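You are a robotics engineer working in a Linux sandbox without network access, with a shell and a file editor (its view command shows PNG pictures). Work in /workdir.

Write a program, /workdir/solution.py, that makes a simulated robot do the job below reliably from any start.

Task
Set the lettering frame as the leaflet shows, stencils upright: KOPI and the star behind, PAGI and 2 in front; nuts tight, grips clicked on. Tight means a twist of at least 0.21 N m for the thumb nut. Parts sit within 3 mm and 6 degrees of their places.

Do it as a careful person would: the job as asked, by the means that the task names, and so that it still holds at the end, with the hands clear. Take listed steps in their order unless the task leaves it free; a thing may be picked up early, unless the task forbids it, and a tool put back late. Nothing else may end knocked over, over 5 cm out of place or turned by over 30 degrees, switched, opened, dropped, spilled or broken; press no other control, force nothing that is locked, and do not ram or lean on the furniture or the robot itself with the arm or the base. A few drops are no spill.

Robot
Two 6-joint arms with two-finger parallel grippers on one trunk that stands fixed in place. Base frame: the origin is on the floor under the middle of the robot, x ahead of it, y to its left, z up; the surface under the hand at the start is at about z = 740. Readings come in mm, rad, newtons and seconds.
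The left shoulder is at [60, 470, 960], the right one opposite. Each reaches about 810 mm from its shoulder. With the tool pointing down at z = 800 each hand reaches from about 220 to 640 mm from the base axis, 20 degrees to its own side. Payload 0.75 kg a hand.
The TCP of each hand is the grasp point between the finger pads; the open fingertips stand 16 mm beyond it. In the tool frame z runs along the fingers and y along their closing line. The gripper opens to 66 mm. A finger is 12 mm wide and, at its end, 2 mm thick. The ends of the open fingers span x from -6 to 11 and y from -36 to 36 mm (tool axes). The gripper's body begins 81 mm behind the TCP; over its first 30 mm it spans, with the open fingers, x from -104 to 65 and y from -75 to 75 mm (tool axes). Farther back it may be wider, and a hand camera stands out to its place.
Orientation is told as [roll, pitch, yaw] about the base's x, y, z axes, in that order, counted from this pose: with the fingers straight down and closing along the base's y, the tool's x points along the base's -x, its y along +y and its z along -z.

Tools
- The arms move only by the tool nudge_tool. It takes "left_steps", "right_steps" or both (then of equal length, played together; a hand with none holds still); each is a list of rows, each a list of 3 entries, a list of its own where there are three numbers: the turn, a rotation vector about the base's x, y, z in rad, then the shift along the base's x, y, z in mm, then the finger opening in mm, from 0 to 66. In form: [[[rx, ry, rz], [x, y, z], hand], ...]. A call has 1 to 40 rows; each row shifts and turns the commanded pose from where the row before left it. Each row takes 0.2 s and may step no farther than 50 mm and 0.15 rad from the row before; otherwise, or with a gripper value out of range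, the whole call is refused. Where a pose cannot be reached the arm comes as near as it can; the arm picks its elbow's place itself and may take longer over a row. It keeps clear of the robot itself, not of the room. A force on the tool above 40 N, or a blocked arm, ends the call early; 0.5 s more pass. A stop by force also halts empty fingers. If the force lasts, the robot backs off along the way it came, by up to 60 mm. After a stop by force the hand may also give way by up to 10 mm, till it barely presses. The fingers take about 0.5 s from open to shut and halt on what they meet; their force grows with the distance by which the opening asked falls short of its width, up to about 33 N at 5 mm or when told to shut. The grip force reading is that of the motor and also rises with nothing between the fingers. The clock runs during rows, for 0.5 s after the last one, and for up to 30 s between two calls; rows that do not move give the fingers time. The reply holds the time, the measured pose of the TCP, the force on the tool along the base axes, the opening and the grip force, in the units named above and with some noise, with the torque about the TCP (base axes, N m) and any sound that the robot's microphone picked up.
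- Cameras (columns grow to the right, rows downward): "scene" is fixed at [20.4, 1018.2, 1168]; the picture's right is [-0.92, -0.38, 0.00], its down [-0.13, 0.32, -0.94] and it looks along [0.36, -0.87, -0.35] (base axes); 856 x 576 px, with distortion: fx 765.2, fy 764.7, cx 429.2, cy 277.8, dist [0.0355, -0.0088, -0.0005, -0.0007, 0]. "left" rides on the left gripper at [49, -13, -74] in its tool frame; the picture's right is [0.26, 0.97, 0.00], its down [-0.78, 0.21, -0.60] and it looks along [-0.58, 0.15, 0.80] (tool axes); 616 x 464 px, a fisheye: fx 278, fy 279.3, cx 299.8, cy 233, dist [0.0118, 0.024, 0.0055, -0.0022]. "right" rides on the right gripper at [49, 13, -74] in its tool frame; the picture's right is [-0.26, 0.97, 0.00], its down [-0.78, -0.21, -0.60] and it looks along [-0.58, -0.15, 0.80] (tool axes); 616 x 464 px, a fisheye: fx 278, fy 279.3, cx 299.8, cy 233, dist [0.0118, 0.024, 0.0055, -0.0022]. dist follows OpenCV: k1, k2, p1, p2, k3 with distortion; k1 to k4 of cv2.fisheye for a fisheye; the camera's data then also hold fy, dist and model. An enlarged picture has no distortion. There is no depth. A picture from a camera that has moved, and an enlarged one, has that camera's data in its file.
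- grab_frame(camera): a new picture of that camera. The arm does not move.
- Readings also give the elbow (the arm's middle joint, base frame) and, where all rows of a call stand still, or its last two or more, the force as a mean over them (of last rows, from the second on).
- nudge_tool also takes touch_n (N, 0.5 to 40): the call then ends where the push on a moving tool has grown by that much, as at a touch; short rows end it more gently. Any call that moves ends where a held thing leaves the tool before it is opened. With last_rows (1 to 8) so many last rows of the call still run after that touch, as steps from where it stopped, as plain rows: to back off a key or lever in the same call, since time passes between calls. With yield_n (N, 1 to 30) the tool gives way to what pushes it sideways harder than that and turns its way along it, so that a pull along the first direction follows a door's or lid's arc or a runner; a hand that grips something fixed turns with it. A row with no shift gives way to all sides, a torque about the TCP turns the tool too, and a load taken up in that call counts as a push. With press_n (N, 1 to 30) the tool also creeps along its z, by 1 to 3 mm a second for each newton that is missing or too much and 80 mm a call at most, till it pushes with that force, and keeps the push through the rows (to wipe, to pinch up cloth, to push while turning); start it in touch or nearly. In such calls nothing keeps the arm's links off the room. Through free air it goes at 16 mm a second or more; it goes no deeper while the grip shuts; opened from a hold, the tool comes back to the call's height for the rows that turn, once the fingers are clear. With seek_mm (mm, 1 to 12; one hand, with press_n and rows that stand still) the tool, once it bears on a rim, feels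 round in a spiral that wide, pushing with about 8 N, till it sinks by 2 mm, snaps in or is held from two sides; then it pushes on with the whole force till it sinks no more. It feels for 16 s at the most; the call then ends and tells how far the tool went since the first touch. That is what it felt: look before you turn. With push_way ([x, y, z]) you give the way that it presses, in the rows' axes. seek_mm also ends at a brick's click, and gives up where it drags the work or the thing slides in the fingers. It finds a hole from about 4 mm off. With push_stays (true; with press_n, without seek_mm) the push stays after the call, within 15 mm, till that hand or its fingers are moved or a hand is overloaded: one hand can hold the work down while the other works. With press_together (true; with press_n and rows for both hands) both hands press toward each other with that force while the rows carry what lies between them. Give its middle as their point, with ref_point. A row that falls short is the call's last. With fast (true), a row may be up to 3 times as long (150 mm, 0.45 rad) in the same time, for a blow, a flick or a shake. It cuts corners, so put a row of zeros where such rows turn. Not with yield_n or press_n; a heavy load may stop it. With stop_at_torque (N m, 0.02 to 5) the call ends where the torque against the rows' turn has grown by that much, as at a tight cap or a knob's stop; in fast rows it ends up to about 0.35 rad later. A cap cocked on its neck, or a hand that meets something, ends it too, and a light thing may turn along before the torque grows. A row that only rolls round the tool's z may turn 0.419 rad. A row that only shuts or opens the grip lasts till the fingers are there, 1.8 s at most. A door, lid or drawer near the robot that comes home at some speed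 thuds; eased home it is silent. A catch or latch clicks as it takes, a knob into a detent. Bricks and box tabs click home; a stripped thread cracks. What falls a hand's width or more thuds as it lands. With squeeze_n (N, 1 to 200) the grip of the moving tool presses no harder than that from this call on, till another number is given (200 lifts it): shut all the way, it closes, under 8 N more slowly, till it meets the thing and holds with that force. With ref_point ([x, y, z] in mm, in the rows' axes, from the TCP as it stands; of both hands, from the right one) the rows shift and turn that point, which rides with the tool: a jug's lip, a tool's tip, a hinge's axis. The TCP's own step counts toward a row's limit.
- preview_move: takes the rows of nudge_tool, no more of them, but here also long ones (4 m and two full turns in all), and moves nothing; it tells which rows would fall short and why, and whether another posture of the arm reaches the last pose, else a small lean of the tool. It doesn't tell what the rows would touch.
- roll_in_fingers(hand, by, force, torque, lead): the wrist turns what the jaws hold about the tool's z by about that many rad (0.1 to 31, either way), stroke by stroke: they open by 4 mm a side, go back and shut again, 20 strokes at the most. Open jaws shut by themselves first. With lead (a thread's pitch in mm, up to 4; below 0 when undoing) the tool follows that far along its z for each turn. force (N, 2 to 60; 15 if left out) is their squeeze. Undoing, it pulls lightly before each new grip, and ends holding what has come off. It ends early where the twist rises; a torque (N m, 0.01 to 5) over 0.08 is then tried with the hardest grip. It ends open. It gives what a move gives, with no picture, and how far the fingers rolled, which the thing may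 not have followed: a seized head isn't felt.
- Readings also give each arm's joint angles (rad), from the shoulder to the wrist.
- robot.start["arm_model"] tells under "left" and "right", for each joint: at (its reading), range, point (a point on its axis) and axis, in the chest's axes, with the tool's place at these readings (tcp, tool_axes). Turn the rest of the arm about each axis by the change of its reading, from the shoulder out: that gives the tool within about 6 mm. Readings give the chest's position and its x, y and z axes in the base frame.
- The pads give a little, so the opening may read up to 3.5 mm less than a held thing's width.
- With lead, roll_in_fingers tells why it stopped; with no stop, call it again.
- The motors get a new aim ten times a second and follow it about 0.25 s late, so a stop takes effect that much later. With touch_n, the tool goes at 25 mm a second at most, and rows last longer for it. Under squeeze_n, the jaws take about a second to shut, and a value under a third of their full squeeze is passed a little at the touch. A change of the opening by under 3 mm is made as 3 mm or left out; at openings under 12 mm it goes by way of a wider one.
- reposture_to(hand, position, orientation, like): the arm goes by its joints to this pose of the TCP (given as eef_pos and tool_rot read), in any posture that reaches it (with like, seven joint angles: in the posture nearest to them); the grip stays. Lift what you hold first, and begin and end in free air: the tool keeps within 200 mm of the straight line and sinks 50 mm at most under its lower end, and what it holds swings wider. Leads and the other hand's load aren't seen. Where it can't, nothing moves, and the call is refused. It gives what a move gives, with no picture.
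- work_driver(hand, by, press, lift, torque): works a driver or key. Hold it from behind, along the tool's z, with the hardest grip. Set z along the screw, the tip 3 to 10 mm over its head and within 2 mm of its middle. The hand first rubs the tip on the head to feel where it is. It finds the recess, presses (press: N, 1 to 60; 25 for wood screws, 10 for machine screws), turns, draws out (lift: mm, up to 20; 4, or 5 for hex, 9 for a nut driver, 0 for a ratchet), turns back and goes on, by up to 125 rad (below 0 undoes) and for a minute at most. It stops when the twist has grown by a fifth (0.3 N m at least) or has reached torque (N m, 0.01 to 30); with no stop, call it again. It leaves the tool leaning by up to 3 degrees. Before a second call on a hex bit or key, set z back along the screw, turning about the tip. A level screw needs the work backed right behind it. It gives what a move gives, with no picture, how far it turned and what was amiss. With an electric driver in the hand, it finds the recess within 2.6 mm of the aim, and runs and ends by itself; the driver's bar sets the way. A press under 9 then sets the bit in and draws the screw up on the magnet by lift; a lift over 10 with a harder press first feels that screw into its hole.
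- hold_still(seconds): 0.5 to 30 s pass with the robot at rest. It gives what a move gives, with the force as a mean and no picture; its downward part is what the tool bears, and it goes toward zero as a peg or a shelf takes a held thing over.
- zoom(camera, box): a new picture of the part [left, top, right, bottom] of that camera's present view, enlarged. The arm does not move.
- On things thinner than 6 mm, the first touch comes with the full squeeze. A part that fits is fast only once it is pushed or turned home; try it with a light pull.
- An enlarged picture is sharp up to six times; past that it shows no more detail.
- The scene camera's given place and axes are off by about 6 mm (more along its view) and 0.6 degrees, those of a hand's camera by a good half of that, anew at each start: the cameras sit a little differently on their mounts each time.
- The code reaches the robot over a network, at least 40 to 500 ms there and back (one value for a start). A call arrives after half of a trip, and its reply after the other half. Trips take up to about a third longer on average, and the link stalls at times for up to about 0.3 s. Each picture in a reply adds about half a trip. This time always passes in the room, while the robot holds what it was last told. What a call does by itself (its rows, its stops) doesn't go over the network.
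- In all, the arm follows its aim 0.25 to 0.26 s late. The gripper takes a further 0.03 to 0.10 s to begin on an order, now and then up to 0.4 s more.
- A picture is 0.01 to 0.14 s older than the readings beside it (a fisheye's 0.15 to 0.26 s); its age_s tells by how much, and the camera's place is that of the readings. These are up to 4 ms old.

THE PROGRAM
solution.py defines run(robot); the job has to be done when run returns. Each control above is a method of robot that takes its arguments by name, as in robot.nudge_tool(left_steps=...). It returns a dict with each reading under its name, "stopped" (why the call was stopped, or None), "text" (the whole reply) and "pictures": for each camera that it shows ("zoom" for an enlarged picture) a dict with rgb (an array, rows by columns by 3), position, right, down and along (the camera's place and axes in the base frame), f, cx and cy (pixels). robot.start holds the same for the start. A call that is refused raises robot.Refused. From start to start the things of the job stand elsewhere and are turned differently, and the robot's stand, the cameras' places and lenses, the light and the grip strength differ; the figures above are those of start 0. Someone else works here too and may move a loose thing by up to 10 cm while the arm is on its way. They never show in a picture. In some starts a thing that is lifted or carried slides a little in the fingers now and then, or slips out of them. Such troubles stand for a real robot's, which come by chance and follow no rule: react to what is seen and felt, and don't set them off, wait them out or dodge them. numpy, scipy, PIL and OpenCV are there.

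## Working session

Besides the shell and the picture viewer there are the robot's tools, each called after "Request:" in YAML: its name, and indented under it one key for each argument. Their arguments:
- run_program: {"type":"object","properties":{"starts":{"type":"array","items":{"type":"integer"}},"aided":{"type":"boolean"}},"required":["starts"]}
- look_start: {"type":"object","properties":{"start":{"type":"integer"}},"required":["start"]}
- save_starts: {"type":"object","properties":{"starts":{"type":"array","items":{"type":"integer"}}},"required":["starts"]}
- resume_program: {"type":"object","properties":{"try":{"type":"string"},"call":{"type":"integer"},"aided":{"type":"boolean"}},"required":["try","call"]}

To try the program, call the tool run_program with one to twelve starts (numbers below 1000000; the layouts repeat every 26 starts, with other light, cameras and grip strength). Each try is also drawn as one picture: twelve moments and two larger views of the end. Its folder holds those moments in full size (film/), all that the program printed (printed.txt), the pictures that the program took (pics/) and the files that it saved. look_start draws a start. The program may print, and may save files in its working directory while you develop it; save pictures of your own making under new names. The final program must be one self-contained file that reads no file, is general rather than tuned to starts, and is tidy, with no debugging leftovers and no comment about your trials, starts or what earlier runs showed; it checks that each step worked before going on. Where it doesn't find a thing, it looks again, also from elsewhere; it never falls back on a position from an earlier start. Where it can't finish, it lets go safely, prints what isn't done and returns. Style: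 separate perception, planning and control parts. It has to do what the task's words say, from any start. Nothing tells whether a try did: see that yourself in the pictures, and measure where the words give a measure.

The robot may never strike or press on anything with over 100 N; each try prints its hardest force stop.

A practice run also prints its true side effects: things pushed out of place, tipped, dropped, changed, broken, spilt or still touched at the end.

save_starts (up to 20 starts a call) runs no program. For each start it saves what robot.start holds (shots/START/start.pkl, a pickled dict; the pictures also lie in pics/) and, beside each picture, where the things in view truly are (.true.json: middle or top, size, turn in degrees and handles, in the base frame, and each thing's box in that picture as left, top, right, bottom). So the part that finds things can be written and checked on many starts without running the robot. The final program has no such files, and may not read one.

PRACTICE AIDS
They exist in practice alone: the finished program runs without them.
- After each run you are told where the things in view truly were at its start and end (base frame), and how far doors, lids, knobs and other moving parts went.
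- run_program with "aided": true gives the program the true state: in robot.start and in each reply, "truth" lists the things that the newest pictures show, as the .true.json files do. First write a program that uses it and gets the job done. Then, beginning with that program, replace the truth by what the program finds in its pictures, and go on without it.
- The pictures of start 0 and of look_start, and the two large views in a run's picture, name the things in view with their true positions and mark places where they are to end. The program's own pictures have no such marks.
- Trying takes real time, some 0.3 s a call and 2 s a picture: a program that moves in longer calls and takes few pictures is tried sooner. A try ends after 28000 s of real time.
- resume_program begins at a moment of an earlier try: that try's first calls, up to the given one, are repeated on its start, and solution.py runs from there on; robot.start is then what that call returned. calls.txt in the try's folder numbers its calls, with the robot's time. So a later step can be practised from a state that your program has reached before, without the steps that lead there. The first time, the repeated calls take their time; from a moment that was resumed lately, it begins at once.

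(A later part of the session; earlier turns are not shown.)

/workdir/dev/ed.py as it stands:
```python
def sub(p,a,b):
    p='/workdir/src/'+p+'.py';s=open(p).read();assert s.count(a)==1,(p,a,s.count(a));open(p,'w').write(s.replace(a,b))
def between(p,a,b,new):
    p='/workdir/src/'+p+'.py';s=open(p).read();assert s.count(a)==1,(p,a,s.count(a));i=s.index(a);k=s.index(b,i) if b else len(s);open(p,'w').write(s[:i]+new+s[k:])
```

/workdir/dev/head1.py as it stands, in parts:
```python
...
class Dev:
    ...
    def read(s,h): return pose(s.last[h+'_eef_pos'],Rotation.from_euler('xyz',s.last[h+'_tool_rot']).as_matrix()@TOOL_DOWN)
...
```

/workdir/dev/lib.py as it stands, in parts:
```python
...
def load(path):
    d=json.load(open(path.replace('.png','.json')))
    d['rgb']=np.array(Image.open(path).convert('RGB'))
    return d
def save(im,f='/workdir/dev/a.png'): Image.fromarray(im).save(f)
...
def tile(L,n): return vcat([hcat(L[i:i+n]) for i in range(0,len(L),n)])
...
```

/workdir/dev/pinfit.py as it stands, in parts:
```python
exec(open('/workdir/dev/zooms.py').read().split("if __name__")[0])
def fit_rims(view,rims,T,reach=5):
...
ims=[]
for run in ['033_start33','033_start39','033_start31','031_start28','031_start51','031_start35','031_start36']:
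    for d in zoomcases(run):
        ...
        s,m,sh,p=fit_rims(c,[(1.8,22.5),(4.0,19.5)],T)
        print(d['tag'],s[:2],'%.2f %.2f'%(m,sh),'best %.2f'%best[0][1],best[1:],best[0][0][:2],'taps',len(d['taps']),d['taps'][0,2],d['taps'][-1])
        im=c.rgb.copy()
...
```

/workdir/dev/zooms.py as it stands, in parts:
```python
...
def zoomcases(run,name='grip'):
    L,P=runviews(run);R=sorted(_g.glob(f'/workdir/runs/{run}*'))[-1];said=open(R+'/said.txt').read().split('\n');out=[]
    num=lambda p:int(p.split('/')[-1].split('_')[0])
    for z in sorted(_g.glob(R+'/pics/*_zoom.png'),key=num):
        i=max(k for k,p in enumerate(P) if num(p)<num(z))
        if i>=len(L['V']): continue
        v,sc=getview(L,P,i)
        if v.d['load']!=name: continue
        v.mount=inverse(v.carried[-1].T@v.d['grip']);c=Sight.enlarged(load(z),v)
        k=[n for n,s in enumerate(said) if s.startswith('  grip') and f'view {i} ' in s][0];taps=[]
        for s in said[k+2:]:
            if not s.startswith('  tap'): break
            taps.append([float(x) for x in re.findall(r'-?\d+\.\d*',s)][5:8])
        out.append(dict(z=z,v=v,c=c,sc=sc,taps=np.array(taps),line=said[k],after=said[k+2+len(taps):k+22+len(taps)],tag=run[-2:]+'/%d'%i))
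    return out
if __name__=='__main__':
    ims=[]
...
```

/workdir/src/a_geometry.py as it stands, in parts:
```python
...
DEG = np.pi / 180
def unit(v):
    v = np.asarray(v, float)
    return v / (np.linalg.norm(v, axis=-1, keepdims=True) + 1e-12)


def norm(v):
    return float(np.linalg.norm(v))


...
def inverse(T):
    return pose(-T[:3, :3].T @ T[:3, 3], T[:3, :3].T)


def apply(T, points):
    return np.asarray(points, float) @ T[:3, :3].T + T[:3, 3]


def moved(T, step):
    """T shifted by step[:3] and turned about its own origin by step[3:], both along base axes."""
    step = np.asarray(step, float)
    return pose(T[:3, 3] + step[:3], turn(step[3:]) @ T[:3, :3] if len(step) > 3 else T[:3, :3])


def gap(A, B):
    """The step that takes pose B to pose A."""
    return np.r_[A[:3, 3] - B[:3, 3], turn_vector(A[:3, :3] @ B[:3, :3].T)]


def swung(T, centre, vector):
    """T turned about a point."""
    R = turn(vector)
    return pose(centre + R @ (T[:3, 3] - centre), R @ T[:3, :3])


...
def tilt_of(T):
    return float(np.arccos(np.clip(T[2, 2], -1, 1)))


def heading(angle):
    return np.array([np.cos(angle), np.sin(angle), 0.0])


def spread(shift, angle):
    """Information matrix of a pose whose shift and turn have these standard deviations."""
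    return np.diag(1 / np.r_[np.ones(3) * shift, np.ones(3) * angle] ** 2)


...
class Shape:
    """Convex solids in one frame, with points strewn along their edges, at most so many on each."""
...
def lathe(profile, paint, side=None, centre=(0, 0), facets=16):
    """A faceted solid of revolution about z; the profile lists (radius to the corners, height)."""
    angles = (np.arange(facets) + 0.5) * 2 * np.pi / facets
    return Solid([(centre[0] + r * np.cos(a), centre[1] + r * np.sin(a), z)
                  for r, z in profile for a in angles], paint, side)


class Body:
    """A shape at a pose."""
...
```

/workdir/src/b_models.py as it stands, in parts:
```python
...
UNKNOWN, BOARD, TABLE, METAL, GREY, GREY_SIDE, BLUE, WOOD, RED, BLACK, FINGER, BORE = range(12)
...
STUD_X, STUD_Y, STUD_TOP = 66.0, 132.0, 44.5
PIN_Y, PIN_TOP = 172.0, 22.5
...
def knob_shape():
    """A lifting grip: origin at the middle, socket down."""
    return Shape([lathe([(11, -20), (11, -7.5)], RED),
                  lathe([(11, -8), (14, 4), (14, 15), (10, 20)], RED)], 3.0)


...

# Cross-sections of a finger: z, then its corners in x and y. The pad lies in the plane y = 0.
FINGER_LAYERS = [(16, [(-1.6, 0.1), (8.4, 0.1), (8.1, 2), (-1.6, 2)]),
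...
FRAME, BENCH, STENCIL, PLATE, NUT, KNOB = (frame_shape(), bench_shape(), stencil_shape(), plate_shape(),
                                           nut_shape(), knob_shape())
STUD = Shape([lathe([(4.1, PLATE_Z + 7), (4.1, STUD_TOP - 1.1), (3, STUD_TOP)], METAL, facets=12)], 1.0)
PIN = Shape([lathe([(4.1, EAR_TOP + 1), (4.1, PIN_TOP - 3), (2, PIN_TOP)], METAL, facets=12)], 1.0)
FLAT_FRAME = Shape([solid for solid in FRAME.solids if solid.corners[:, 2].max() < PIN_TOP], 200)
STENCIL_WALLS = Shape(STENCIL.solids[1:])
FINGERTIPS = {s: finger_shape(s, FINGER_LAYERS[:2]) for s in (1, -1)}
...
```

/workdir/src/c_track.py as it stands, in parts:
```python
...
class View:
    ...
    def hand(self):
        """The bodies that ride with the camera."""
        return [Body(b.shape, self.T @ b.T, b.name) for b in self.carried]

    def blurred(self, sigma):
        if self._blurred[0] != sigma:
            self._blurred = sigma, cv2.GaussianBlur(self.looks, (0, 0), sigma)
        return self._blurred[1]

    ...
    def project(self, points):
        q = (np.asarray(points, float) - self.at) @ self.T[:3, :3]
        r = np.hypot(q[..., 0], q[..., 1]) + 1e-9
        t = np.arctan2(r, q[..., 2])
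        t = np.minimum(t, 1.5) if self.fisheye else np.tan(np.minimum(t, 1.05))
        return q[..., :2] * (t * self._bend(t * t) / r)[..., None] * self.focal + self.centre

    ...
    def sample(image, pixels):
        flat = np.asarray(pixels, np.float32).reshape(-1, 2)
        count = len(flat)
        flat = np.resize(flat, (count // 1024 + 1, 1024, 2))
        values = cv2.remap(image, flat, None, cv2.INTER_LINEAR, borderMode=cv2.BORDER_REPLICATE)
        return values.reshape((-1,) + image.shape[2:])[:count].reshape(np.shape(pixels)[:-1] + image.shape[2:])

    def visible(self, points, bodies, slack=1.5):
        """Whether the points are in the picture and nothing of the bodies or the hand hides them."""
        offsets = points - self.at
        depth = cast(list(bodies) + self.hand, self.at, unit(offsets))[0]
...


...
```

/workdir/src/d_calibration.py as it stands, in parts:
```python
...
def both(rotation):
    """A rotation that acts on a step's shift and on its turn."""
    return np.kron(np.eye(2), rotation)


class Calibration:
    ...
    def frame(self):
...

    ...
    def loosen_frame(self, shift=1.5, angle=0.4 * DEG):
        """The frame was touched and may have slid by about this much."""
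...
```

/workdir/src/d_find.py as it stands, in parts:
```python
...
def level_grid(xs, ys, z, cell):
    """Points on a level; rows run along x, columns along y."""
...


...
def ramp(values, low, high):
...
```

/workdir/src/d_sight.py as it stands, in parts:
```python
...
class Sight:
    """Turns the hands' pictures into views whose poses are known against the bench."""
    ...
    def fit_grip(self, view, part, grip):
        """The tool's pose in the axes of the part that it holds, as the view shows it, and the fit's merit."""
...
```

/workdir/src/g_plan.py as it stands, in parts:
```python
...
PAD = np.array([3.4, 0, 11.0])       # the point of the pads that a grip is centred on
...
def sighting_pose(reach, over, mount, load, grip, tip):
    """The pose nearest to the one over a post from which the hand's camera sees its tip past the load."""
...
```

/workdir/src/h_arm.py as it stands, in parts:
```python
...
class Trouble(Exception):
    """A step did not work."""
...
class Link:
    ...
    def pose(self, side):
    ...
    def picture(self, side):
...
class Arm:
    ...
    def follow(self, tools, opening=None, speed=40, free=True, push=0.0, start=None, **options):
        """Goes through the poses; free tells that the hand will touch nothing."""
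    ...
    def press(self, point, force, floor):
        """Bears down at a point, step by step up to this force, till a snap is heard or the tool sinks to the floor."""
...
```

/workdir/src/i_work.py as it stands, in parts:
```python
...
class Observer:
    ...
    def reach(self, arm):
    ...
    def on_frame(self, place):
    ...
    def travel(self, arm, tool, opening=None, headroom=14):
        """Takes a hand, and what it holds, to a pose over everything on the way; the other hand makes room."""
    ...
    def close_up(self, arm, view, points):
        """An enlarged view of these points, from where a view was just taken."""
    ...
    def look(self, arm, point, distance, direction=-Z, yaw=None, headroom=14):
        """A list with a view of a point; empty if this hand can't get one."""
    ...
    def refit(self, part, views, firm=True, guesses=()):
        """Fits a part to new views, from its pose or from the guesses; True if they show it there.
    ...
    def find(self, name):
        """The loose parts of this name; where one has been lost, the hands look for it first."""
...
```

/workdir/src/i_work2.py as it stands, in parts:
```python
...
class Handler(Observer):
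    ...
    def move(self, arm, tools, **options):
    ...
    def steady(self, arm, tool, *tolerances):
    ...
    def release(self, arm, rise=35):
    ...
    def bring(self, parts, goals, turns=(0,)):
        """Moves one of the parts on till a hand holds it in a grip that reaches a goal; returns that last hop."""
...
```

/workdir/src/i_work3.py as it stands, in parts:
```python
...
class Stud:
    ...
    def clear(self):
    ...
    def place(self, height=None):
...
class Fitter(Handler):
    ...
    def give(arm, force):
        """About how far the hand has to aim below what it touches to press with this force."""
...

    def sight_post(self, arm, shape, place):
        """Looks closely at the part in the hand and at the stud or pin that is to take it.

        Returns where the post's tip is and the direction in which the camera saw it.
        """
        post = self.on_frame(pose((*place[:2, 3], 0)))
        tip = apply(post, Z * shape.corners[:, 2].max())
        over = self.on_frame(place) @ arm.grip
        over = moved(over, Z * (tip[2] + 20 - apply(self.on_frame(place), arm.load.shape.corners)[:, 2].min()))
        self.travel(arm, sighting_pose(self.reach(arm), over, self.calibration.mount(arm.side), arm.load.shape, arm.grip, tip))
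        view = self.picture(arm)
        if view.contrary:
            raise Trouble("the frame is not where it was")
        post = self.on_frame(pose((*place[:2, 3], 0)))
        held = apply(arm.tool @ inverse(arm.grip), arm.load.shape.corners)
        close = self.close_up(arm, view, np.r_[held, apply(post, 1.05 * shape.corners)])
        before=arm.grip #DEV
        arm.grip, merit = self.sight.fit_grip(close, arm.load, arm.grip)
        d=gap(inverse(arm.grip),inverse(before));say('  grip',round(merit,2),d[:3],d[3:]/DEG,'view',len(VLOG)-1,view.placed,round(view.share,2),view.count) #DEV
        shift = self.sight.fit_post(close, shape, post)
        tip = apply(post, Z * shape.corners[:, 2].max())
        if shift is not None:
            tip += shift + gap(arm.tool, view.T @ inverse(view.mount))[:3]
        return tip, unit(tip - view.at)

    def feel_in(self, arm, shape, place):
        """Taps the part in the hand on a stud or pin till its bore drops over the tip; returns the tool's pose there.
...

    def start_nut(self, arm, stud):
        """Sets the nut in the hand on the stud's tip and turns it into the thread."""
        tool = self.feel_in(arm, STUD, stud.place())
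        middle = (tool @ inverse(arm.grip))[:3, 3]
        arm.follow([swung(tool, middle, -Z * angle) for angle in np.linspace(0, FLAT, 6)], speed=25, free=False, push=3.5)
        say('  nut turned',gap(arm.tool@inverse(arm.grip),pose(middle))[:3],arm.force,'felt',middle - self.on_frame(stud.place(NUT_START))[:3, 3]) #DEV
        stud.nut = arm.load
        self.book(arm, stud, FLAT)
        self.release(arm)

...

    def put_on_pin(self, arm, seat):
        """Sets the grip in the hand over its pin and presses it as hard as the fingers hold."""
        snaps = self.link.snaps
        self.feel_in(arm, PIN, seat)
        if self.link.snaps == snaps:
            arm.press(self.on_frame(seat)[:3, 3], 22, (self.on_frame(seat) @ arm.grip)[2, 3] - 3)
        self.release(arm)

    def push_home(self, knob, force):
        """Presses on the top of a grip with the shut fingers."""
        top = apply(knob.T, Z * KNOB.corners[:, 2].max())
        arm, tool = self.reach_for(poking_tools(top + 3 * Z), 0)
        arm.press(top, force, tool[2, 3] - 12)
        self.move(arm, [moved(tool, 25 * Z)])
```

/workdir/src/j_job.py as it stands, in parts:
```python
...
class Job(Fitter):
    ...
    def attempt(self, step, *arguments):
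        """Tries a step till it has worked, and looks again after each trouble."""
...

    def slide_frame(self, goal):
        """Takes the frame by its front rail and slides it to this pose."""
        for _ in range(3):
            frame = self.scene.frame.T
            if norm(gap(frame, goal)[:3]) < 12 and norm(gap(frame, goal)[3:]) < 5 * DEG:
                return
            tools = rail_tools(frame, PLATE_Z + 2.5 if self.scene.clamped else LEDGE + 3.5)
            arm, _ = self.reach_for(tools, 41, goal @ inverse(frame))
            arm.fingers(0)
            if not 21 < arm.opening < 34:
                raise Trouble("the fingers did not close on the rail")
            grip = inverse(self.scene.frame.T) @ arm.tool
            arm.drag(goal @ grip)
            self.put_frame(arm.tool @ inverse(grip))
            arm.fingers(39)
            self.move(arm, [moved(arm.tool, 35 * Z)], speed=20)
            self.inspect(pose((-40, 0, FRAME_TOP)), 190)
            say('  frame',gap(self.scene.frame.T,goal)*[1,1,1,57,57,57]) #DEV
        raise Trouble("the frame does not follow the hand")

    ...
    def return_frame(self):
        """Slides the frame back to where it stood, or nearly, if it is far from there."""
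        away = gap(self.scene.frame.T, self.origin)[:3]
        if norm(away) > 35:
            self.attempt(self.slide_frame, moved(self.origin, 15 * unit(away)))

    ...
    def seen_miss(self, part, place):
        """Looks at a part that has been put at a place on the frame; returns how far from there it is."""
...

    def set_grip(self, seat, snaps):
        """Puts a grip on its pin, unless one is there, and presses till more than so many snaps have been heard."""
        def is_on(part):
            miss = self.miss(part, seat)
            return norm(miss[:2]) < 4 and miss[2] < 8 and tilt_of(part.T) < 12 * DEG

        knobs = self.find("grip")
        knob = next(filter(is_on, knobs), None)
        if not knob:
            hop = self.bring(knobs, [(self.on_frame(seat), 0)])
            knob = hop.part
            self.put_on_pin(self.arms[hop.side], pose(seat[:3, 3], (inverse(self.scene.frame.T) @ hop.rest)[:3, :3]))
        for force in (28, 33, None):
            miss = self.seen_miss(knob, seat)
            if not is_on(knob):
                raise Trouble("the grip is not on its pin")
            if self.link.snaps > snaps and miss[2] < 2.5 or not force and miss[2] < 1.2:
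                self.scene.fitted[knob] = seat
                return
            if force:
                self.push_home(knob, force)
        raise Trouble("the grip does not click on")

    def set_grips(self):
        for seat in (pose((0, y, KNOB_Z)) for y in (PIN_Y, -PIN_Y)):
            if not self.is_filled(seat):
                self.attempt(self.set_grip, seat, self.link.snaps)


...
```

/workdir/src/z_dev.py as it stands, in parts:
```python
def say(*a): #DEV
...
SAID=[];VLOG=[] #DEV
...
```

```bash
cd /workdir && for s in 39 31 33; do echo == $s; sed -n '/DONE the clamp/,/DONE the nuts/p' runs/033_start$s/said.txt | grep -E "^  (tap|post|nut |dragged)|^swing|^pick" | cut -c1-110 | sed 's/  */ /g' | awk '/ tap/{n++; next} {if(n) printf " [%d taps]\n", n; n=0; print}' | cut -c1-90; done
```

```text
== 39
pick nut [343.9 228.2 750.5] left 27.5 [ 8 -19 3] skew 0 cost 4.5 last True t 712.6
 post 0.72 [-1.2 0.6 -0. ]
 [2 taps]
 nut turned [-0.1 0.5 -0.1] [ 6. -4.4 -3. ] felt [-1.6 0.1 1.1]
swing left 35 45
 dragged [ 2. -0.9 0. -0. -0. -0.4] [-17. 14. 6.6] 26.9
 nut seen [86.6 60.2 85.9 61.3 16. 27.3] [-0.8 -0.5 0.4 -0.4 -0.6 0.5] view 125 slide [-9.
pick nut [422.8 266.7 761. ] left 27.5 [-141 -5 3] skew 0 cost 3.1 last True t 1119.3
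 post 0.82 [-0.1 0.1 -0. ]
 [2 taps]
 nut turned [-0.2 0. 0.4] [11.4 -2.9 -2.7] felt [-0.5 -0.3 2.5]
swing left 0 180
 dragged [ 4.6 -1.3 0. -0. -0. 0.3] [-12.8 3.5 10.2] 26.9
 dragged [ 4. -0.9 0. -0. -0. 0.4] [-23.2 7.3 14.4] 26.9
 dragged [-5.9 -1.1 0. -0. -0. -0.9] [-11.9 2.6 7.3] 26.9
 dragged [-5.4 -1. -0. 0. 0. -0.5] [11.7 -1.8 -6. ] 26.7
 nut seen [86. 48.7 86.7 49.6 85.2 30.5] [-1.6 -0.7 2.4 0.4 -0.5 -0.6] view 132 slide [-4.
pick nut [356.7 63.8 758.9] left 27.5 [49 5 -1] skew 0 cost 3.1 last True t 1345.4
 post 0.79 [-1.6 -1.1 -0. ]
 [2 taps]
 nut turned [-0. 0.7 -0.1] [-9.1 1.9 4.4] felt [-2.2 -0.5 2.2]
swing left 15 135
 nut seen [17.9 24.7 17.5 21.8 7.2 7.4] [ 0.3 2.9 0.1 -0.1 -0.1 23.4] view 139 slide [-11.
 nut seen [22.3 18. 22.1 12.3 9.3 3.8] [-0.7 2.6 0.3 -0.1 -0.5 -1.8] view 140 slide [-13.4
pick nut [340.5 184.2 754.4] left 27.5 [-7 31 3] skew 0 cost 8.6 last False t 1573.5
pick nut [397.6 128.2 760.5] left 27.5 [90 7 0] skew 0 cost 3.1 last True t 1596.5
 post 0.71 [-1.7 0.5 -0. ]
 [2 taps]
 nut turned [0.2 0.6 0.1] [ 10.7 -10.2 -1.9] felt [-2.1 1.8 1.7]
swing left 5 180
 dragged [ 9.1 4.3 0. -0. -0. 0.8] [-15.7 12.2 3.1] 26.7
 dragged [ 5.8 6.4 0. -0. -0. 0.8] [-15. 9.4 2.2] 26.7
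 dragged [ 4.7 7. 0. -0. -0. 0.9] [-14.9 6.8 2.2] 26.7
 dragged [ 4. 6.9 0. 0. -0. 0.7] [ 2. -11.9 6.2] 26.7
 dragged [ 9.5 5.3 0. -0. -0. 0.7] [-13.2 10.7 0.4] 26.9
 dragged [ 5. 7.7 0. -0. -0. 0.9] [-14.1 9.1 -0.1] 26.9
 dragged [ 4.8 7.4 0. 0. -0. 1. ] [ 5.9 -14.4 -4.3] 26.9
 dragged [ 4.9 7.3 0. 0. -0. 0.7] [ 9.6 -21.1 -4.2] 26.9
 nut seen [85.4 59. 84.8 53.3 62.1 30.5] [-0.6 -1.6 1.2 -0.6 -0.2 0.7] view 151 slide [-13
== 31
pick nut [393.8 1.9 748.2] right 27.5 [179 -45 0] skew 0 cost 6.2 last True t 915.9
 post 0.04 [-0.1 -0. -0. ]
 [3 taps]
 nut turned [ 0.4 -0.4 0. ] [-4.9 -4.8 5.6] felt [-0.5 -2.1 1.5]
swing right 40 45
 dragged [-0.5 -1.1 0. -0. 0. 0.1] [12.9 11.7 -5. ] 26.7
 dragged [ 0.4 1.4 0. 0. -0. 0.1] [-13.5 -12.5 5.6] 26.9
 dragged [ 2.5 0.8 -0. 0. -0. -0.6] [-15.3 -12.4 5.4] 26.7
 dragged [ 1.9 1.1 -0. 0. -0. -0.2] [-15.4 -12.5 5.6] 27.0
 nut seen [86.8 57.4 86.4 69.4 19.2 9.6] [-0.5 -1.9 1.2 0. -0.2 1.5] view 138 slide [-85. 
pick nut [513.6 342.5 760.1] left 27.5 [-46 0 0] skew 0 cost 3.0 last True t 1364.2
pick nut [480.1 297.6 760.1] left 27.5 [-87 0 0] skew 0 cost 4.6 last True t 1381.3
 post 0.72 [-2.3 -1.1 -0. ]
 [2 taps]
 nut turned [ 0.1 0.2 -0.3] [-5.2 2.4 9.4] felt [-1.6 -1.1 2.5]
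swing left 0 180
 nut seen [83.9 47.2 84.2 42.7 15.7 12. ] [-3. -0.8 2.5 -0.3 -0.4 0.4] view 148 slide [-92
pick nut [682. 319.7 760.3] left 27.5 [-164 -22 0] skew 0 cost 3.6 last True t 1621.2
 post 0.77 [-2.8 -0.2 -0. ]
 [2 taps]
 nut turned [0.3 0.1 0.4] [-7.1 2.2 5.9] felt [-2.4 -0.2 2.2]
swing left 5 180
 nut seen [84.4 43.1 13.2 9.3 6.9 7.2] [-2.5 3.8 0.9 -0.2 -0.5 -1.3] view 154 slide [-96.3
pick nut [509.3 343.2 760.1] left 27.5 [-153 22 0] skew 0 cost 3.7 last True t 1838.3
 post 0.26 [0.8 1. 0. ]
 [3 taps]
 nut turned [ 0.2 -0.4 0.3] [-4.9 4.6 4. ] felt [-1. 2.7 1.1]
swing right 15 90
 nut seen [80.3 51.2 40.3 29.5 13.7 26.3] [-0.3 -2.1 0.2 0.3 -0.6 -0.1] view 163 slide [-9
== 33
pick nut [361.3 145.7 760.1] right 27.5 [70 45 0] skew 0 cost 7.5 last True t 731.6
 post 0.5 [ 0.7 0.4 -0. ]
 [2 taps]
 nut turned [-0.1 -0.4 -0. ] [ -7.5 -10.6 5.2] felt [-0.2 -0.6 0.5]
swing right 35 45
 dragged [ 3.3 0.1 0. 0. -0. -0.6] [-14.7 -12.1 2.5] 26.7
 nut seen [83.5 54.8 83.3 52.5 11.4 13.1] [ 0. 0.1 1.1 0.4 -0.1 0.7] view 109 slide [-46.5
pick nut [406.8 294. 760.8] left 27.5 [-44 0 0] skew 0 cost 3.0 last True t 1144.5
 post 0.72 [-2.3 -0.4 0. ]
 [2 taps]
 nut turned [ 0.3 0.3 -0.2] [-5.7 2.6 5.8] felt [-2.1 -0.8 2.1]
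swing left 0 180
 nut seen [86. 50.4 86.2 48.8 23.1 13.7] [-1.5 -0.1 2.3 0. -0.2 -0. ] view 115 slide [-47.
pick nut [354.8 244.9 760.6] left 27.5 [-91 7 0] skew 0 cost 3.3 last True t 1361.9
 post 0.73 [-1.4 -0. -0. ]
 [2 taps]
 nut turned [-0.4 0.9 -0.1] [-7.3 3.2 5.1] felt [-1.3 0.1 1.3]
swing left 5 180
 nut seen [85.8 52.7 85.8 50.7 22.9 22.1] [-0.8 0.5 1.5 -0.5 -0.3 -0.7] view 121 slide [-4
pick nut [361.3 292.5 760.9] left 27.5 [-90 15 0] skew 0 cost 3.6 last True t 1562.1
 post 0.79 [-1.4 0.7 -0. ]
 [2 taps]
 nut turned [ 0.5 0.4 -0.4] [-4.6 5.3 3.7] felt [-0.7 0.9 1.6]
swing right 15 90
 dragged [11.6 -0.6 0. 0. -0. -1.3] [-18. -17.5 7.9] 27.0
 dragged [ 3.2 -2.8 0. 0. -0. -0.4] [-17.2 -15.8 4.3] 27.0
 dragged [ 0.6 -3. 0. 0. -0. -0.1] [-17.2 -14.8 6.1] 27.0
 nut seen [79.9 48.3 79.7 45.3 17.9 24.4] [ 0.4 -0.5 1. 0. -0.6 -0. ] view 131 slide [-50.
```

```bash
cd /workdir && cat > dev/studfit.py <<'E'
exec(open('/workdir/dev/pinfit.py').read().split("ims=[]")[0])
ims=[]
for run in ['033_start33','033_start39','033_start31','031_start28','031_start51','031_start35','031_start36']:
    R=sorted(_g.glob(f'/workdir/runs/{run}*'))[-1];said=open(R+'/said.txt').read().split('\n')
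    for d in zoomcases(run,'nut'):
        c,v,sc=d['c'],d['v'],d['sc'];held=c.hand[-1].T
        T=min((sc.frame.T@pose((x*STUD_X,y*STUD_Y,0)) for x in (1,-1) for y in (1,-1)),key=lambda T:norm(T[:3,3]-held[:3,3]))
        best=max(((fit_rims(c,[(r1,44.5),(r2,z2)],T),r1,r2,z2) for r1 in (2.6,2.8,3.0,3.2,3.4) for r2 in (3.8,4.0,4.2) for z2 in (43.4,)),key=lambda e:e[0][1])
        s,m,sh,p=fit_rims(c,[(3.0,44.5),(4.1,43.4)],T)
        print(d['tag'],s[:2],'%.2f %.2f'%(m,sh),'best %.2f'%best[0][1],best[1:3],said[said.index(d['line'])+1],'taps',len(d['taps']))
        im=c.rgb.copy()
        for q in c.project(p+s)[::2]: cv2.circle(im,(int(q[0]*16),int(q[1]*16)),8,(0,255,0),-1,cv2.LINE_AA,4)
        q=c.project(p+s).mean(0).astype(int);im=np.pad(im,((70,70),(70,70),(0,0)))[q[1]:q[1]+140,q[0]:q[0]+140];ims.append(cv2.resize(im,(170,170)))
save(tile(ims,7))
E
python3 dev/studfit.py
```

```text
33/95 [-0.4 -0.6] 0.77 1.00 best 0.78 (3.0, 4.2)   post 0.5 [ 0.7  0.4 -0. ] taps 2
33/111 [-2.2 -0.2] 0.92 1.00 best 0.96 (3.4, 3.8)   post 0.72 [-2.3 -0.4  0. ] taps 2
33/117 [-1.4  0. ] 0.83 1.00 best 0.93 (3.4, 3.8)   post 0.73 [-1.4 -0.  -0. ] taps 2
33/123 [-1.2  0.6] 0.87 1.00 best 0.90 (3.4, 4.0)   post 0.79 [-1.4  0.7 -0. ] taps 2
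39/111 [-0.8  0.6] 0.75 1.00 best 0.87 (3.4, 3.8)   post 0.72 [-1.2  0.6 -0. ] taps 2
39/127 [0.  0.4] 0.94 1.00 best 0.96 (3.0, 4.0)   post 0.82 [-0.1  0.1 -0. ] taps 2
39/134 [-1.4 -1. ] 0.76 1.00 best 0.93 (3.4, 3.8)   post 0.79 [-1.6 -1.1 -0. ] taps 2
39/145 [-1.6  0.6] 0.80 1.00 best 0.93 (3.4, 3.8)   post 0.71 [-1.7  0.5 -0. ] taps 2
31/121 [-4.4 -0.6] 0.91 1.00 best 0.92 (2.8, 4.0)   post 0.04 [-0.1 -0.  -0. ] taps 3
31/144 [-2.2 -1. ] 0.88 1.00 best 0.94 (3.4, 3.8)   post 0.72 [-2.3 -1.1 -0. ] taps 2
31/150 [-2.8  0. ] 0.83 1.00 best 0.91 (3.4, 3.8)   post 0.77 [-2.8 -0.2 -0. ] taps 2
31/156 [-1.4  2.8] 0.84 1.00 best 0.89 (3.2, 3.8)   post 0.26 [0.8 1.  0. ] taps 3
28/67 [-1.  0.] 0.81 1.00 best 0.89 (3.4, 4.0)   post 0.65 [-1.1 -0.2 -0. ] taps 2
28/71 [ 0.2 -0.2] 0.88 1.00 best 0.94 (3.2, 3.8)   post 0.73 [ 0.  -0.3 -0. ] taps 2
28/75 [ 0.2 -0.4] 0.76 1.00 best 0.95 (3.4, 3.8)   post 0.77 [-0.1 -0.6  0. ] taps 16
28/78 [ 0.4 -0.4] 0.78 1.00 best 0.95 (3.4, 3.8)   post 0.78 [ 0.3 -0.7  0. ] taps 2
28/82 [-0.8 -0.2] 0.82 1.00 best 0.94 (3.4, 3.8)   post 0.79 [-1.  -0.4 -0. ] taps 3
51/154 [-0.8 -0.2] 0.79 1.00 best 0.92 (3.4, 3.8)   post 0.79 [-1.  -0.1 -0. ] taps 2
51/162 [ 0.2 -0.4] 0.84 1.00 best 0.84 (3.0, 4.2)   post 0.65 [ 0.1 -0.3 -0. ] taps 4
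51/166 [ 1.2 -0.2] 0.85 1.00 best 0.93 (3.4, 3.8)   post 0.75 [ 0.9 -0.4 -0. ] taps 2
51/170 [-0.6  0.4] 0.83 1.00 best 0.89 (3.2, 3.8)   post 0.63 [-0.7  0.5 -0. ] taps 2
35/92 [0. 0.] 0.85 1.00 best 0.88 (3.4, 4.0)   post 0.68 [-0.5 -0.3 -0. ] taps 2
35/96 [-1.8 -0.8] 0.83 1.00 best 0.95 (3.4, 3.8)   post 0.8 [-1.9 -1.  -0. ] taps 2
35/100 [-0.2  0.4] 0.80 1.00 best 0.96 (3.4, 3.8)   post 0.78 [-0.2  0.3 -0. ] taps 2
35/107 [ 0.4 -1. ] 0.79 1.00 best 0.91 (3.4, 3.8)   post 0.72 [ 0.  -0.9  0. ] taps 5
36/69 [-0.6  0. ] 0.80 1.00 best 0.89 (3.2, 4.2)   post 0.59 [-0.5  0.1 -0. ] taps 2
36/80 [-0.2 -0.2] 0.86 1.00 best 0.94 (3.0, 3.8)   post 0.8 [-0.5 -0.3 -0. ] taps 4
36/90 [0.4 0. ] 0.78 1.00 best 0.94 (3.4, 3.8)   post 0.8 [ 0.  -0.2  0. ] taps 2
36/97 [-1.4  5. ] 0.57 1.00 best 0.61 (3.4, 3.8)   post 0.45 [ 0.5 -0.9 -0. ] taps 2
```

View /workdir/dev/a.png

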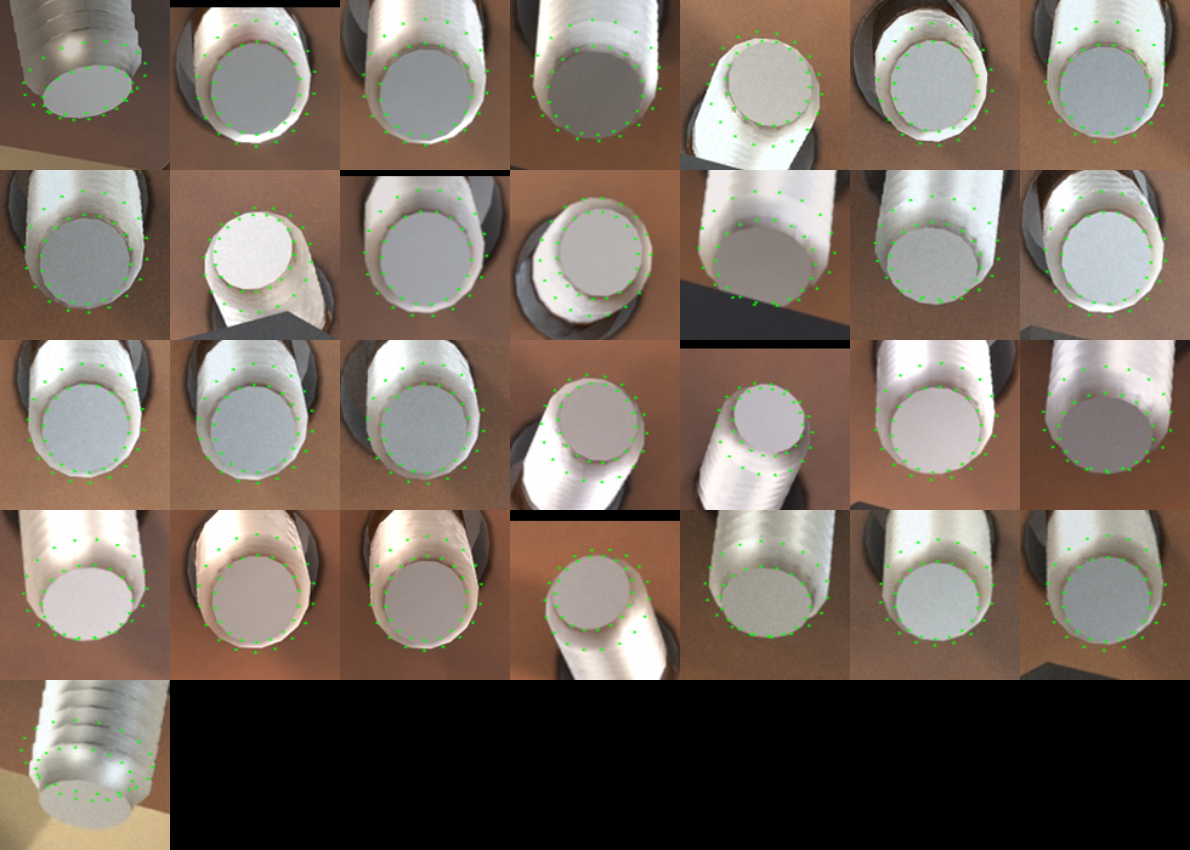

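```bash
cd /workdir && grep -n "STUD\b\|PIN\b\|FLAT_FRAME\|LOOK_NOISE =" src/*.py | grep -v "^src/b_models" ; python3 - <<'E'
exec(open('dev/ed.py').read())
between('b_models','STUD = Shape(','STENCIL_WALLS','''STUD_RIMS = [(3.0, STUD_TOP), (3.8, STUD_TOP - 1.4)]      # radius and height of the edges round a post's tip
PIN_RIMS = [(1.8, PIN_TOP), (4.2, PIN_TOP - 3.7)]
''')
sub('b_models','''    return Shape([lathe([(11, -20), (11, -7.5)], RED),
                  lathe([(11, -8), (14, 4), (14, 15), (10, 20)], RED)], 3.0)''','''    return Shape([lathe([(11, -20), (11, -7.5)], RED, facets=24),
                  lathe([(11, -8), (14, 4), (14, 15), (10, 20)], RED, facets=24)], 2.2)''')
E
cat dev/ed.py; sed -n 150,180p src/b_models.py; grep -n "PART_SKINS =" -B12 -A3 src/f_room.py; grep -n "^PAD" src/*.py; tail -22 src/d_sight.py | head -3
```

```text
src/c_track.py:7:LOOK_NOISE = np.array([0.45, 0.1, 0.06])
src/d_sight.py:168:        others.frame, others.bench, others.parts = Body(FLAT_FRAME, self.scene.frame.T), self.scene.bench, self.scene.parts
src/i_work3.py:103:        tool = self.feel_in(arm, STUD, stud.place())
src/i_work3.py:273:        self.feel_in(arm, PIN, seat)
def sub(p,a,b):
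    p='/workdir/src/'+p+'.py';s=open(p).read();assert s.count(a)==1,(p,a,s.count(a));open(p,'w').write(s.replace(a,b))
def between(p,a,b,new):
    p='/workdir/src/'+p+'.py';s=open(p).read();assert s.count(a)==1,(p,a,s.count(a));i=s.index(a);k=s.index(b,i) if b else len(s);open(p,'w').write(s[:i]+new+s[k:])
    return Shape([Solid(a + b, FINGER) for a, b in zip(rings, rings[1:])], 0.6, 17)


FRAME, BENCH, STENCIL, PLATE, NUT, KNOB = (frame_shape(), bench_shape(), stencil_shape(), plate_shape(),
                                           nut_shape(), knob_shape())
STUD_RIMS = [(3.0, STUD_TOP), (3.8, STUD_TOP - 1.4)]      # radius and height of the edges round a post's tip
PIN_RIMS = [(1.8, PIN_TOP), (4.2, PIN_TOP - 3.7)]
STENCIL_WALLS = Shape(STENCIL.solids[1:])
FINGERTIPS = {s: finger_shape(s, FINGER_LAYERS[:2]) for s in (1, -1)}
FINGER_ROOTS = {s: finger_shape(s, FINGER_LAYERS[1:]) for s in (1, -1)}
PALM = Shape([box((-45, 30), (-80, 80), (-110, -72), FINGER)], 20.0)


def hand_bodies(tool, opening):
    """What a hand's camera sees of the hand; the two fingertips come first."""
    return [Body(shapes[s], tool @ pose((0, s * opening / 2, 0)))
            for shapes in (FINGERTIPS, FINGER_ROOTS) for s in (1, -1)] + [Body(PALM, tool)]


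# The rest of the hand, in the tool's axes: rail and motor, camera, and the bracket opposite it.
HAND_BLOCKS = [box((-30, 30), (-75, 75), (-115, -78), FINGER), box((-36, 36), (-45, 45), (-230, -110), FINGER),
               box((25, 65), (-36, 36), (-125, -81), FINGER), box((-104, -25), (-30, 30), (-140, -90), FINGER)]
# The slats that the plate lies on at first, in its axes.
SLATS = Shape([box((-90, 90), (s * 105, s * 150), (-13, -4), UNKNOWN) for s in (1, -1)], 200)
# The end of the board where the stencils lie at first, in the frame's axes.
STENCILS_PLACE = Shape([box(BOARD_X, (BOARD_Y[0], -235), (0, 5), UNKNOWN)], 200)
# Room that is kept free: the robot's stand, and in the frame's axes the leaflet and the table's right end.
STAND = Shape([box((0, 182), (-620, 620), (770, 836), UNKNOWN)], 200)
SURROUNDS = Shape([Solid([(x, y, z) for y in (-350, 350) for x, z in ((148, -12), (300, 250), (450, 250), (450, -12))],
                         UNKNOWN), box((-150, 200), (-800, -480), (-12, 60), UNKNOWN)], 200)
14-    for solid in solids:
15-        for a, b, c in solid.corners[ConvexHull(solid.corners).simplices]:
16-            count = int(max(norm(a - b), norm(b - c), norm(c - a)) / spacing) + 1
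17-            points += [(a * i + b * j + c * (count - i - j)) / count
18-                       for i in range(count + 1) for j in range(count + 1 - i)]
19-    points = np.array(points)
20-    return points[np.unique(np.round(points / (0.7 * spacing)), axis=0, return_index=True)[1]]
21-
22-
23-TIP_SKIN = np.r_[skin(FINGERTIPS[1].solids, 4), FINGERTIPS[1].corners]
24-ROOT_SKIN = np.r_[skin(FINGER_ROOTS[1].solids, 12), FINGER_ROOTS[1].corners]
25-BLOCK_SKIN = np.vstack([skin(HAND_BLOCKS, 14)] + [block.corners for block in HAND_BLOCKS])
26:PART_SKINS = {shape: np.r_[skin(shape.solids, 6), shape.corners] for shape in (STENCIL, PLATE, NUT, KNOB)}
27-
28-
29-def hand_skin(opening):
src/g_plan.py:7:PAD = np.array([3.4, 0, 11.0])       # the point of the pads that a grip is centred on
src/g_plan.py:8:PAD_CELLS = np.array([(x, 0, z) for x in np.arange(-0.6, 8, 2) for z in np.arange(1, 16, 2)])
            self.calibration.learn(expect, [probe.T], information, remaining)

    def fit_grip(self, view, part, grip):
```

```bash
cd /workdir && python3 - <<'E'
exec(open('dev/ed.py').read())
between('d_sight','    def fit_grip(self','','''    def fit_grip(self, view, part, grip):
        """The tool's pose in the axes of the part that it holds, as the view shows it, and the fit's merit.

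        A part that does not fit as it was taken may have swivelled between the pads.
        """
        probe, tool = copy.copy(view), view.T @ inverse(view.mount)
        probe.carried = view.carried[:-1]
        axes = both(tool[:3, :3])
        information = axes @ spread((2.5, 1, 2.5), np.array([1.5, 5, 1.5]) * DEG) @ axes.T
        reaches = (12, 8, 4, 2.5) if view.fisheye else (24, 12, 6, 3)
        fits = [(0.45, grip)]
        for swivel in np.array([0, 12, -12, 24, -24, 36, -36]) * DEG:
            held = Body(part.shape, tool @ swung(inverse(grip), PAD, Y * swivel))
            merit = refit(held, [probe], self.scene, information, reaches, METAL, 2 if swivel else 4)
            fits.append((merit - 0.1 * bool(swivel), inverse(held.T) @ tool))
            if not swivel or fits[-1][0]>=max(f[0] for f in fits): view.held=held #DEV
            if fits[1][0] > 0.55 or part.shape is PLATE:
                break
        if len(fits)>2: say('  swivels',np.array([f[0] for f in fits[1:]])*100) #DEV
        return max(fits, key=lambda result: result[0])[::-1]

    @staticmethod
    def fit_post(view, rims, foot):
        """How far a stud or pin with these rims truly stands from this foot, or None if the view does not show it."""
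        ways = np.array([heading(angle) for angle in np.arange(0, 360, 10) * DEG])
        points = np.vstack([foot + radius * ways + height * Z for radius, height in rims])
        shown = view.visible(points, [])
        points, across = points[shown], 0.3 * np.tile(ways, (len(rims), 1))[shown]
        shifts = level_grid((-7, 7), (-7, 7), 0, 0.2).reshape(-1, 1, 3)
        outer, inner = (view.sample(view.blurred(1.0), view.project(points + shifts + side * across)) for side in (1, -1))
        scores = ramp(np.linalg.norm(outer - inner, axis=-1), 0, 0.2).mean(1)
        say('  post',round(scores.max(),2),shifts[scores.argmax(),0]) #DEV
        return shifts[scores.argmax(), 0] if scores.max() > 0.55 else None
''')
between('i_work3','    def sight_post(self','    def start_nut','''    def sight_post(self, arm, rims, place):
        """Looks closely at the part in the hand and at the stud or pin that is to take it.

        Returns the tool's pose at which the part's bore meets the post's tip, and the way in which the camera saw that.
        """
        def foot():
            return apply(self.scene.frame.T, (*place[:2, 3], 0))

        def meeting():
            part = self.on_frame(place)
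            return moved(part @ arm.grip, foot() + top - apply(part, Z * arm.load.shape.corners[:, 2].min()))

        top, mount = Z * rims[0][1], self.calibration.mount(arm.side)
        self.travel(arm, sighting_pose(self.reach(arm), moved(meeting(), 20 * Z), mount, arm.load.shape, arm.grip, foot() + top))
        view = self.picture(arm)
        if view.contrary:
            raise Trouble("the frame is not where it was")
        held = apply(arm.tool @ inverse(arm.grip), 1.1 * arm.load.shape.corners)
        close = self.close_up(arm, view, np.r_[held, foot() + top + 10 * np.array([X, Y, -X, -Y])])
        before=arm.grip #DEV
        arm.grip, merit = self.sight.fit_grip(close, arm.load, arm.grip)
        d=gap(inverse(arm.grip),inverse(before));say('  grip',round(merit,2),d[:3],d[3:]/DEG,'view',len(VLOG)-1,view.placed,round(view.share,2),view.count) #DEV
        shift = self.sight.fit_post(close, rims, foot())
        shift = np.zeros(3) if shift is None else shift + gap(arm.tool, view.T @ inverse(view.mount))[:3]
        return moved(meeting(), shift), unit(foot() + top - view.at)

    def feel_for_stud(self, arm, stud):
        """Taps the nut in the hand on a stud till its bore drops over the tip; returns the tool's pose there.

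        The first tap lands beside the bore and tells the tip's height. Each miss makes its surroundings less likely.
        """
        level, ray = self.sight_post(arm, STUD_RIMS, stud.place())
        mouth = apply(inverse(arm.grip), Z * NUT.corners[:, 2].min())
        tip, grid = apply(level, mouth), level_grid((-5, 5), (-5, 5), 0, 0.25)
        aim, drift, tops = 5.5 * unit(level[:3, 1] * (1, 1, 0)), np.zeros(3), []
        for _ in range(12):
            self.steady(arm, moved(level, aim - drift + 9 * Z), 0.6, 4.0)
            over = apply(arm.tool, mouth) - tip
            self.move(arm, [moved(level, aim - drift - (4 + self.give(arm, 5)) * Z)], speed=5, free=False)
            landed = apply(arm.tool, mouth) - tip
            say('  tap',aim[:2],over,landed,arm.force) #DEV
            if tops and landed[2] < np.median(tops) - 2.2:
                return moved(level, landed)
            if not tops:
                likely = np.exp(-0.5 * ((grid - ray * np.clip(landed[2], -2, 2) / ray[2])[..., :2] ** 2).sum(-1) / 1.2 ** 2)
                likely += 0.02
            likely *= 1 - 0.9 * ramp(np.linalg.norm((grid - landed)[..., :2], axis=-1), 1.8, 0.8)
            tops.append(landed[2])
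            drift += ((landed - over) * (1, 1, 0) - drift) / (len(tops) + 0.5)
            aim = grid[np.unravel_index(ndimage.gaussian_filter(likely, 4).argmax(), likely.shape)]
        raise Trouble("the nut does not go over its stud")

''')
sub('i_work3','self.feel_in(arm, STUD, stud.place())','self.feel_for_stud(arm, stud)')
between('i_work3','    def put_on_pin(self','    def push_home','''    def put_on_pin(self, arm, seat):
        """Sets the grip in the hand over its pin and presses it as hard as the fingers hold.

        A miss may swivel it between the pads, so each try begins with a new look.
        """
        snaps = self.link.snaps
        for aside in (0 * X, 0 * X, 1.5 * X, -1.5 * X, 1.5 * Y, -1.5 * Y):
            level = moved(self.sight_post(arm, PIN_RIMS, seat)[0], aside)
            self.steady(arm, moved(level, 7 * Z), 0.6, 3.0)
            over=gap(arm.tool,level)[:3] #DEV
            stopped = arm.follow([moved(level, -3 * Z)], speed=4, free=False)
            mid=gap(arm.tool,level)[:3] #DEV
            stopped = stopped or arm.follow([moved(level, -4.5 * Z)], free=False, push=4)
            say('  pin',aside[:2],over,mid,gap(arm.tool,level)[:3],arm.force) #DEV
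            if self.link.snaps == snaps and not stopped and gap(arm.tool, level)[2] < -2:
                arm.press(self.on_frame(seat)[:3, 3], 22, (self.on_frame(seat) @ arm.grip)[2, 3] - 3)
            if self.link.snaps > snaps or gap(arm.tool, level)[2] < -5:
                self.release(arm)
                return
            self.move(arm, [moved(arm.tool, 15 * Z)], speed=8)
            self.calibration.loosen_frame()
        raise Trouble("the grip does not go over its pin")

''')
between('j_job','    def set_grip(self','    def set_grips','''    def set_grip(self, seat, snaps):
        """Puts a grip on its pin, unless one is there, and presses till more than so many snaps have been heard."""
        def is_on(part):
            miss = self.miss(part, seat)
            return norm(miss[:2]) < 7 and miss[2] < 9 and tilt_of(part.T) < 12 * DEG

        knobs = self.find("grip")
        knob = next(filter(is_on, knobs), None)
        if not knob:
            hop = self.bring(knobs, [(self.on_frame(seat), 0)])
            knob = hop.part
            self.put_on_pin(self.arms[hop.side], pose(seat[:3, 3], (inverse(self.scene.frame.T) @ hop.rest)[:3, :3]))
        for force in (28, 33, None):
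            if self.link.snaps > snaps:
                break
            miss = self.seen_miss(knob, seat)
            if not is_on(knob) or not force and miss[2] > 1.2:
                raise Trouble("the grip does not click on")
            if force:
                self.push_home(knob, force)
        self.scene.fitted[knob], knob.T = seat, self.on_frame(seat)

''')
sub('j_job','''    def slide_frame(self, goal):
        """Takes the frame by its front rail and slides it to this pose."""''','''    def slide_frame(self, goal, slack=12):
        """Takes the frame by its front rail and slides it to within so much of this pose."""''')
sub('j_job','< 12 and norm(gap(frame, goal)[3:]) < 5 * DEG:','< slack and norm(gap(frame, goal)[3:]) < slack / 2 * DEG:')
sub('j_job','''        if norm(away) > 35:
            self.attempt(self.slide_frame, moved(self.origin, 15 * unit(away)))''','''        if norm(away) > 35:
            self.attempt(self.slide_frame, moved(self.origin, 12 * unit(away)), 24)''')
sub('g_plan','''PAD = np.array([3.4, 0, 11.0])       # the point of the pads that a grip is centred on
''','')
sub('b_models','''# Cross-sections of a finger''','''PAD = np.array([3.4, 0, 11.0])       # the point of the pads that a grip is centred on, in the tool's axes
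# Cross-sections of a finger''')
E
grep -n "def swung" -A5 src/*.py; cat > dev/postcheck.py <<'E'
exec(open('/workdir/dev/zooms.py').read().split("if __name__")[0])
for run in ['033_start33','033_start39','033_start31','031_start28','031_start51','031_start35','031_start36']:
  for name,rims,pl in (('grip',PIN_RIMS,[(0,PIN_Y),(0,-PIN_Y)]),('nut',STUD_RIMS,[(x*STUD_X,y*STUD_Y) for x in (1,-1) for y in (1,-1)])):
    for d in zoomcases(run,name):
        c,v,sc=d['c'],d['v'],d['sc'];held=c.hand[-1].T;SAID.clear()
        f=min((apply(sc.frame.T,(*p,0)) for p in pl),key=lambda f:norm(f-held[:3,3]));Sight.fit_post(c,rims,f)
        if name=='nut': print(SAID[0][7:].replace(' 0. ]',']'),end='; ');continue
        t=time.process_time();g,m=Sight(None,sc).fit_grip(c,Body(KNOB,np.eye(4)),v.d['grip']);e=gap(inverse(g),inverse(v.d['grip']))
        print(d['tag'],'%.2f'%m,(e*[1,1,1,57,57,57]).round(1),'%.1fs'%(time.process_time()-t),*SAID)
  print()
E
python3 dev/postcheck.py | sed 's/  */ /g'
```

```text
src/a_geometry.py:80:def swung(T, centre, vector):
src/a_geometry.py-81-    """T turned about a point."""
src/a_geometry.py-82-    R = turn(vector)
src/a_geometry.py-83-    return pose(centre + R @ (T[:3, 3] - centre), R @ T[:3, :3])
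src/a_geometry.py-84-
src/a_geometry.py-85-
33/167 0.55 [-0. 0.2 -2.8 0.1 -0.1 -0.1] 0.2s post 0.76 [-2. 0.2 0. ]
33/174 0.65 [ 0.9 0.5 -1.2 -2.3 -2.4 -0.2] 0.2s post 0.74 [-1.6 -0.6 0. ]
33/178 0.45 [0. 0. 0. 0. 0. 0.] 1.0s post 0.47 [-4.4 -2.4 0. ] swivels [27.7 28.9 1.6 15.6 4.6 10.4 2.2]
33/199 0.58 [0. 0.2 0.3 0.1 0.9 0.9] 0.2s post 0.8 [-0.8 -0.4 0. ]
33/205 0.62 [ 0.5 0.2 -0.7 0.8 2.8 -1.9] 0.2s post 0.8 [-0.4 -0.6 0. ]
0.76 [-0.6 -0.8 ]; 0.96 [-2.2 -0.4 ]; 0.93 [-1. 0.2 ]; 0.89 [-1.2 0.6 ]; 
39/187 0.62 [ 1.2 0.2 -2.8 -0.6 0. 0.1] 0.2s post 0.75 [ 0. -1.4 0. ]
39/199 0.53 [ 1.8 0.2 -0.8 -0.4 0.1 1.9] 0.9s post 0.73 [ 0. -1.2 0. ] swivels [53. 41.2 42.1 11.6 47.2 17.9 29.6]
0.81 [-0.6 0.8 ]; 0.94 [0. 0.4]; 0.92 [-1.2 -1. ]; 0.89 [-1.2 0.8 ]; 
31/197 0.70 [ 1.5 0.4 -2.9 0.2 -0.1 0.3] 0.2s post 0.73 [-3.6 0. 0. ]
31/210 0.69 [-0.6 0.1 0.9 0.7 0.6 -1.4] 0.2s post 0.78 [-1. -0.2 0. ]
0.87 [-4.2 -0.2 ]; 0.92 [-1.8 -1. ]; 0.81 [-3. -0.8 ]; 0.82 [-1.2 2.6 ]; 
28/109 0.78 [ 1.2 -0. 0.2 0.2 1.2 0.4] 0.2s post 0.8 [-0.6 -0.2 0. ]
28/115 0.63 [ 0.7 0.1 -0.6 0.2 1.4 0.2] 0.2s post 0.82 [-0.6 -1. 0. ]
0.84 [-0.4 -0.2 ]; 0.92 [ 0.2 -0.2 ]; 0.95 [ 0.4 -0.4 ]; 0.94 [ 0.8 -0.6 ]; 0.95 [-0.4 -0.2 ]; 
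51/201 0.72 [ 0.4 0.2 -0.4 0.5 -0.5 0.4] 0.2s post 0.71 [0.8 0. 0. ]
51/207 0.74 [ 0.6 0.2 0.1 -0.2 1.5 0.8] 0.2s post 0.83 [-1.4 -0.6 0. ]
0.85 [-0.4 0. ]; 0.8 [ 0.2 -1. ]; 0.91 [1.4 0. ]; 0.85 [-0.4 0.2 ]; 
35/135 0.86 [ 0.2 0.3 -0.4 0.1 0.5 -1. ] 0.0s post 0.66 [-1.4 0.4 0. ]
35/145 0.72 [-0.5 0.1 0.1 -0.1 1.4 -0.3] 0.2s post 0.74 [ 0.6 -1. 0. ]
0.88 [0.2 0.2]; 0.97 [-1.6 -0.8 ]; 0.93 [0.2 0.6]; 0.91 [ 0.8 -0.8 ]; 
36/134 0.71 [ 0.4 -0. -1.3 0.7 -1.1 -0.7] 0.2s post 0.78 [ 0.2 -0.2 0. ]
36/139 0.73 [ 0.3 0.1 0.2 -0.5 1.9 0.7] 0.2s post 0.8 [-0.2 -0.4 0. ]
0.82 [-0.2 0.2 ]; 0.95 [0.2 0. ]; 0.95 [0.6 0. ]; 0.73 [-0.2 1.6 ]; 
```

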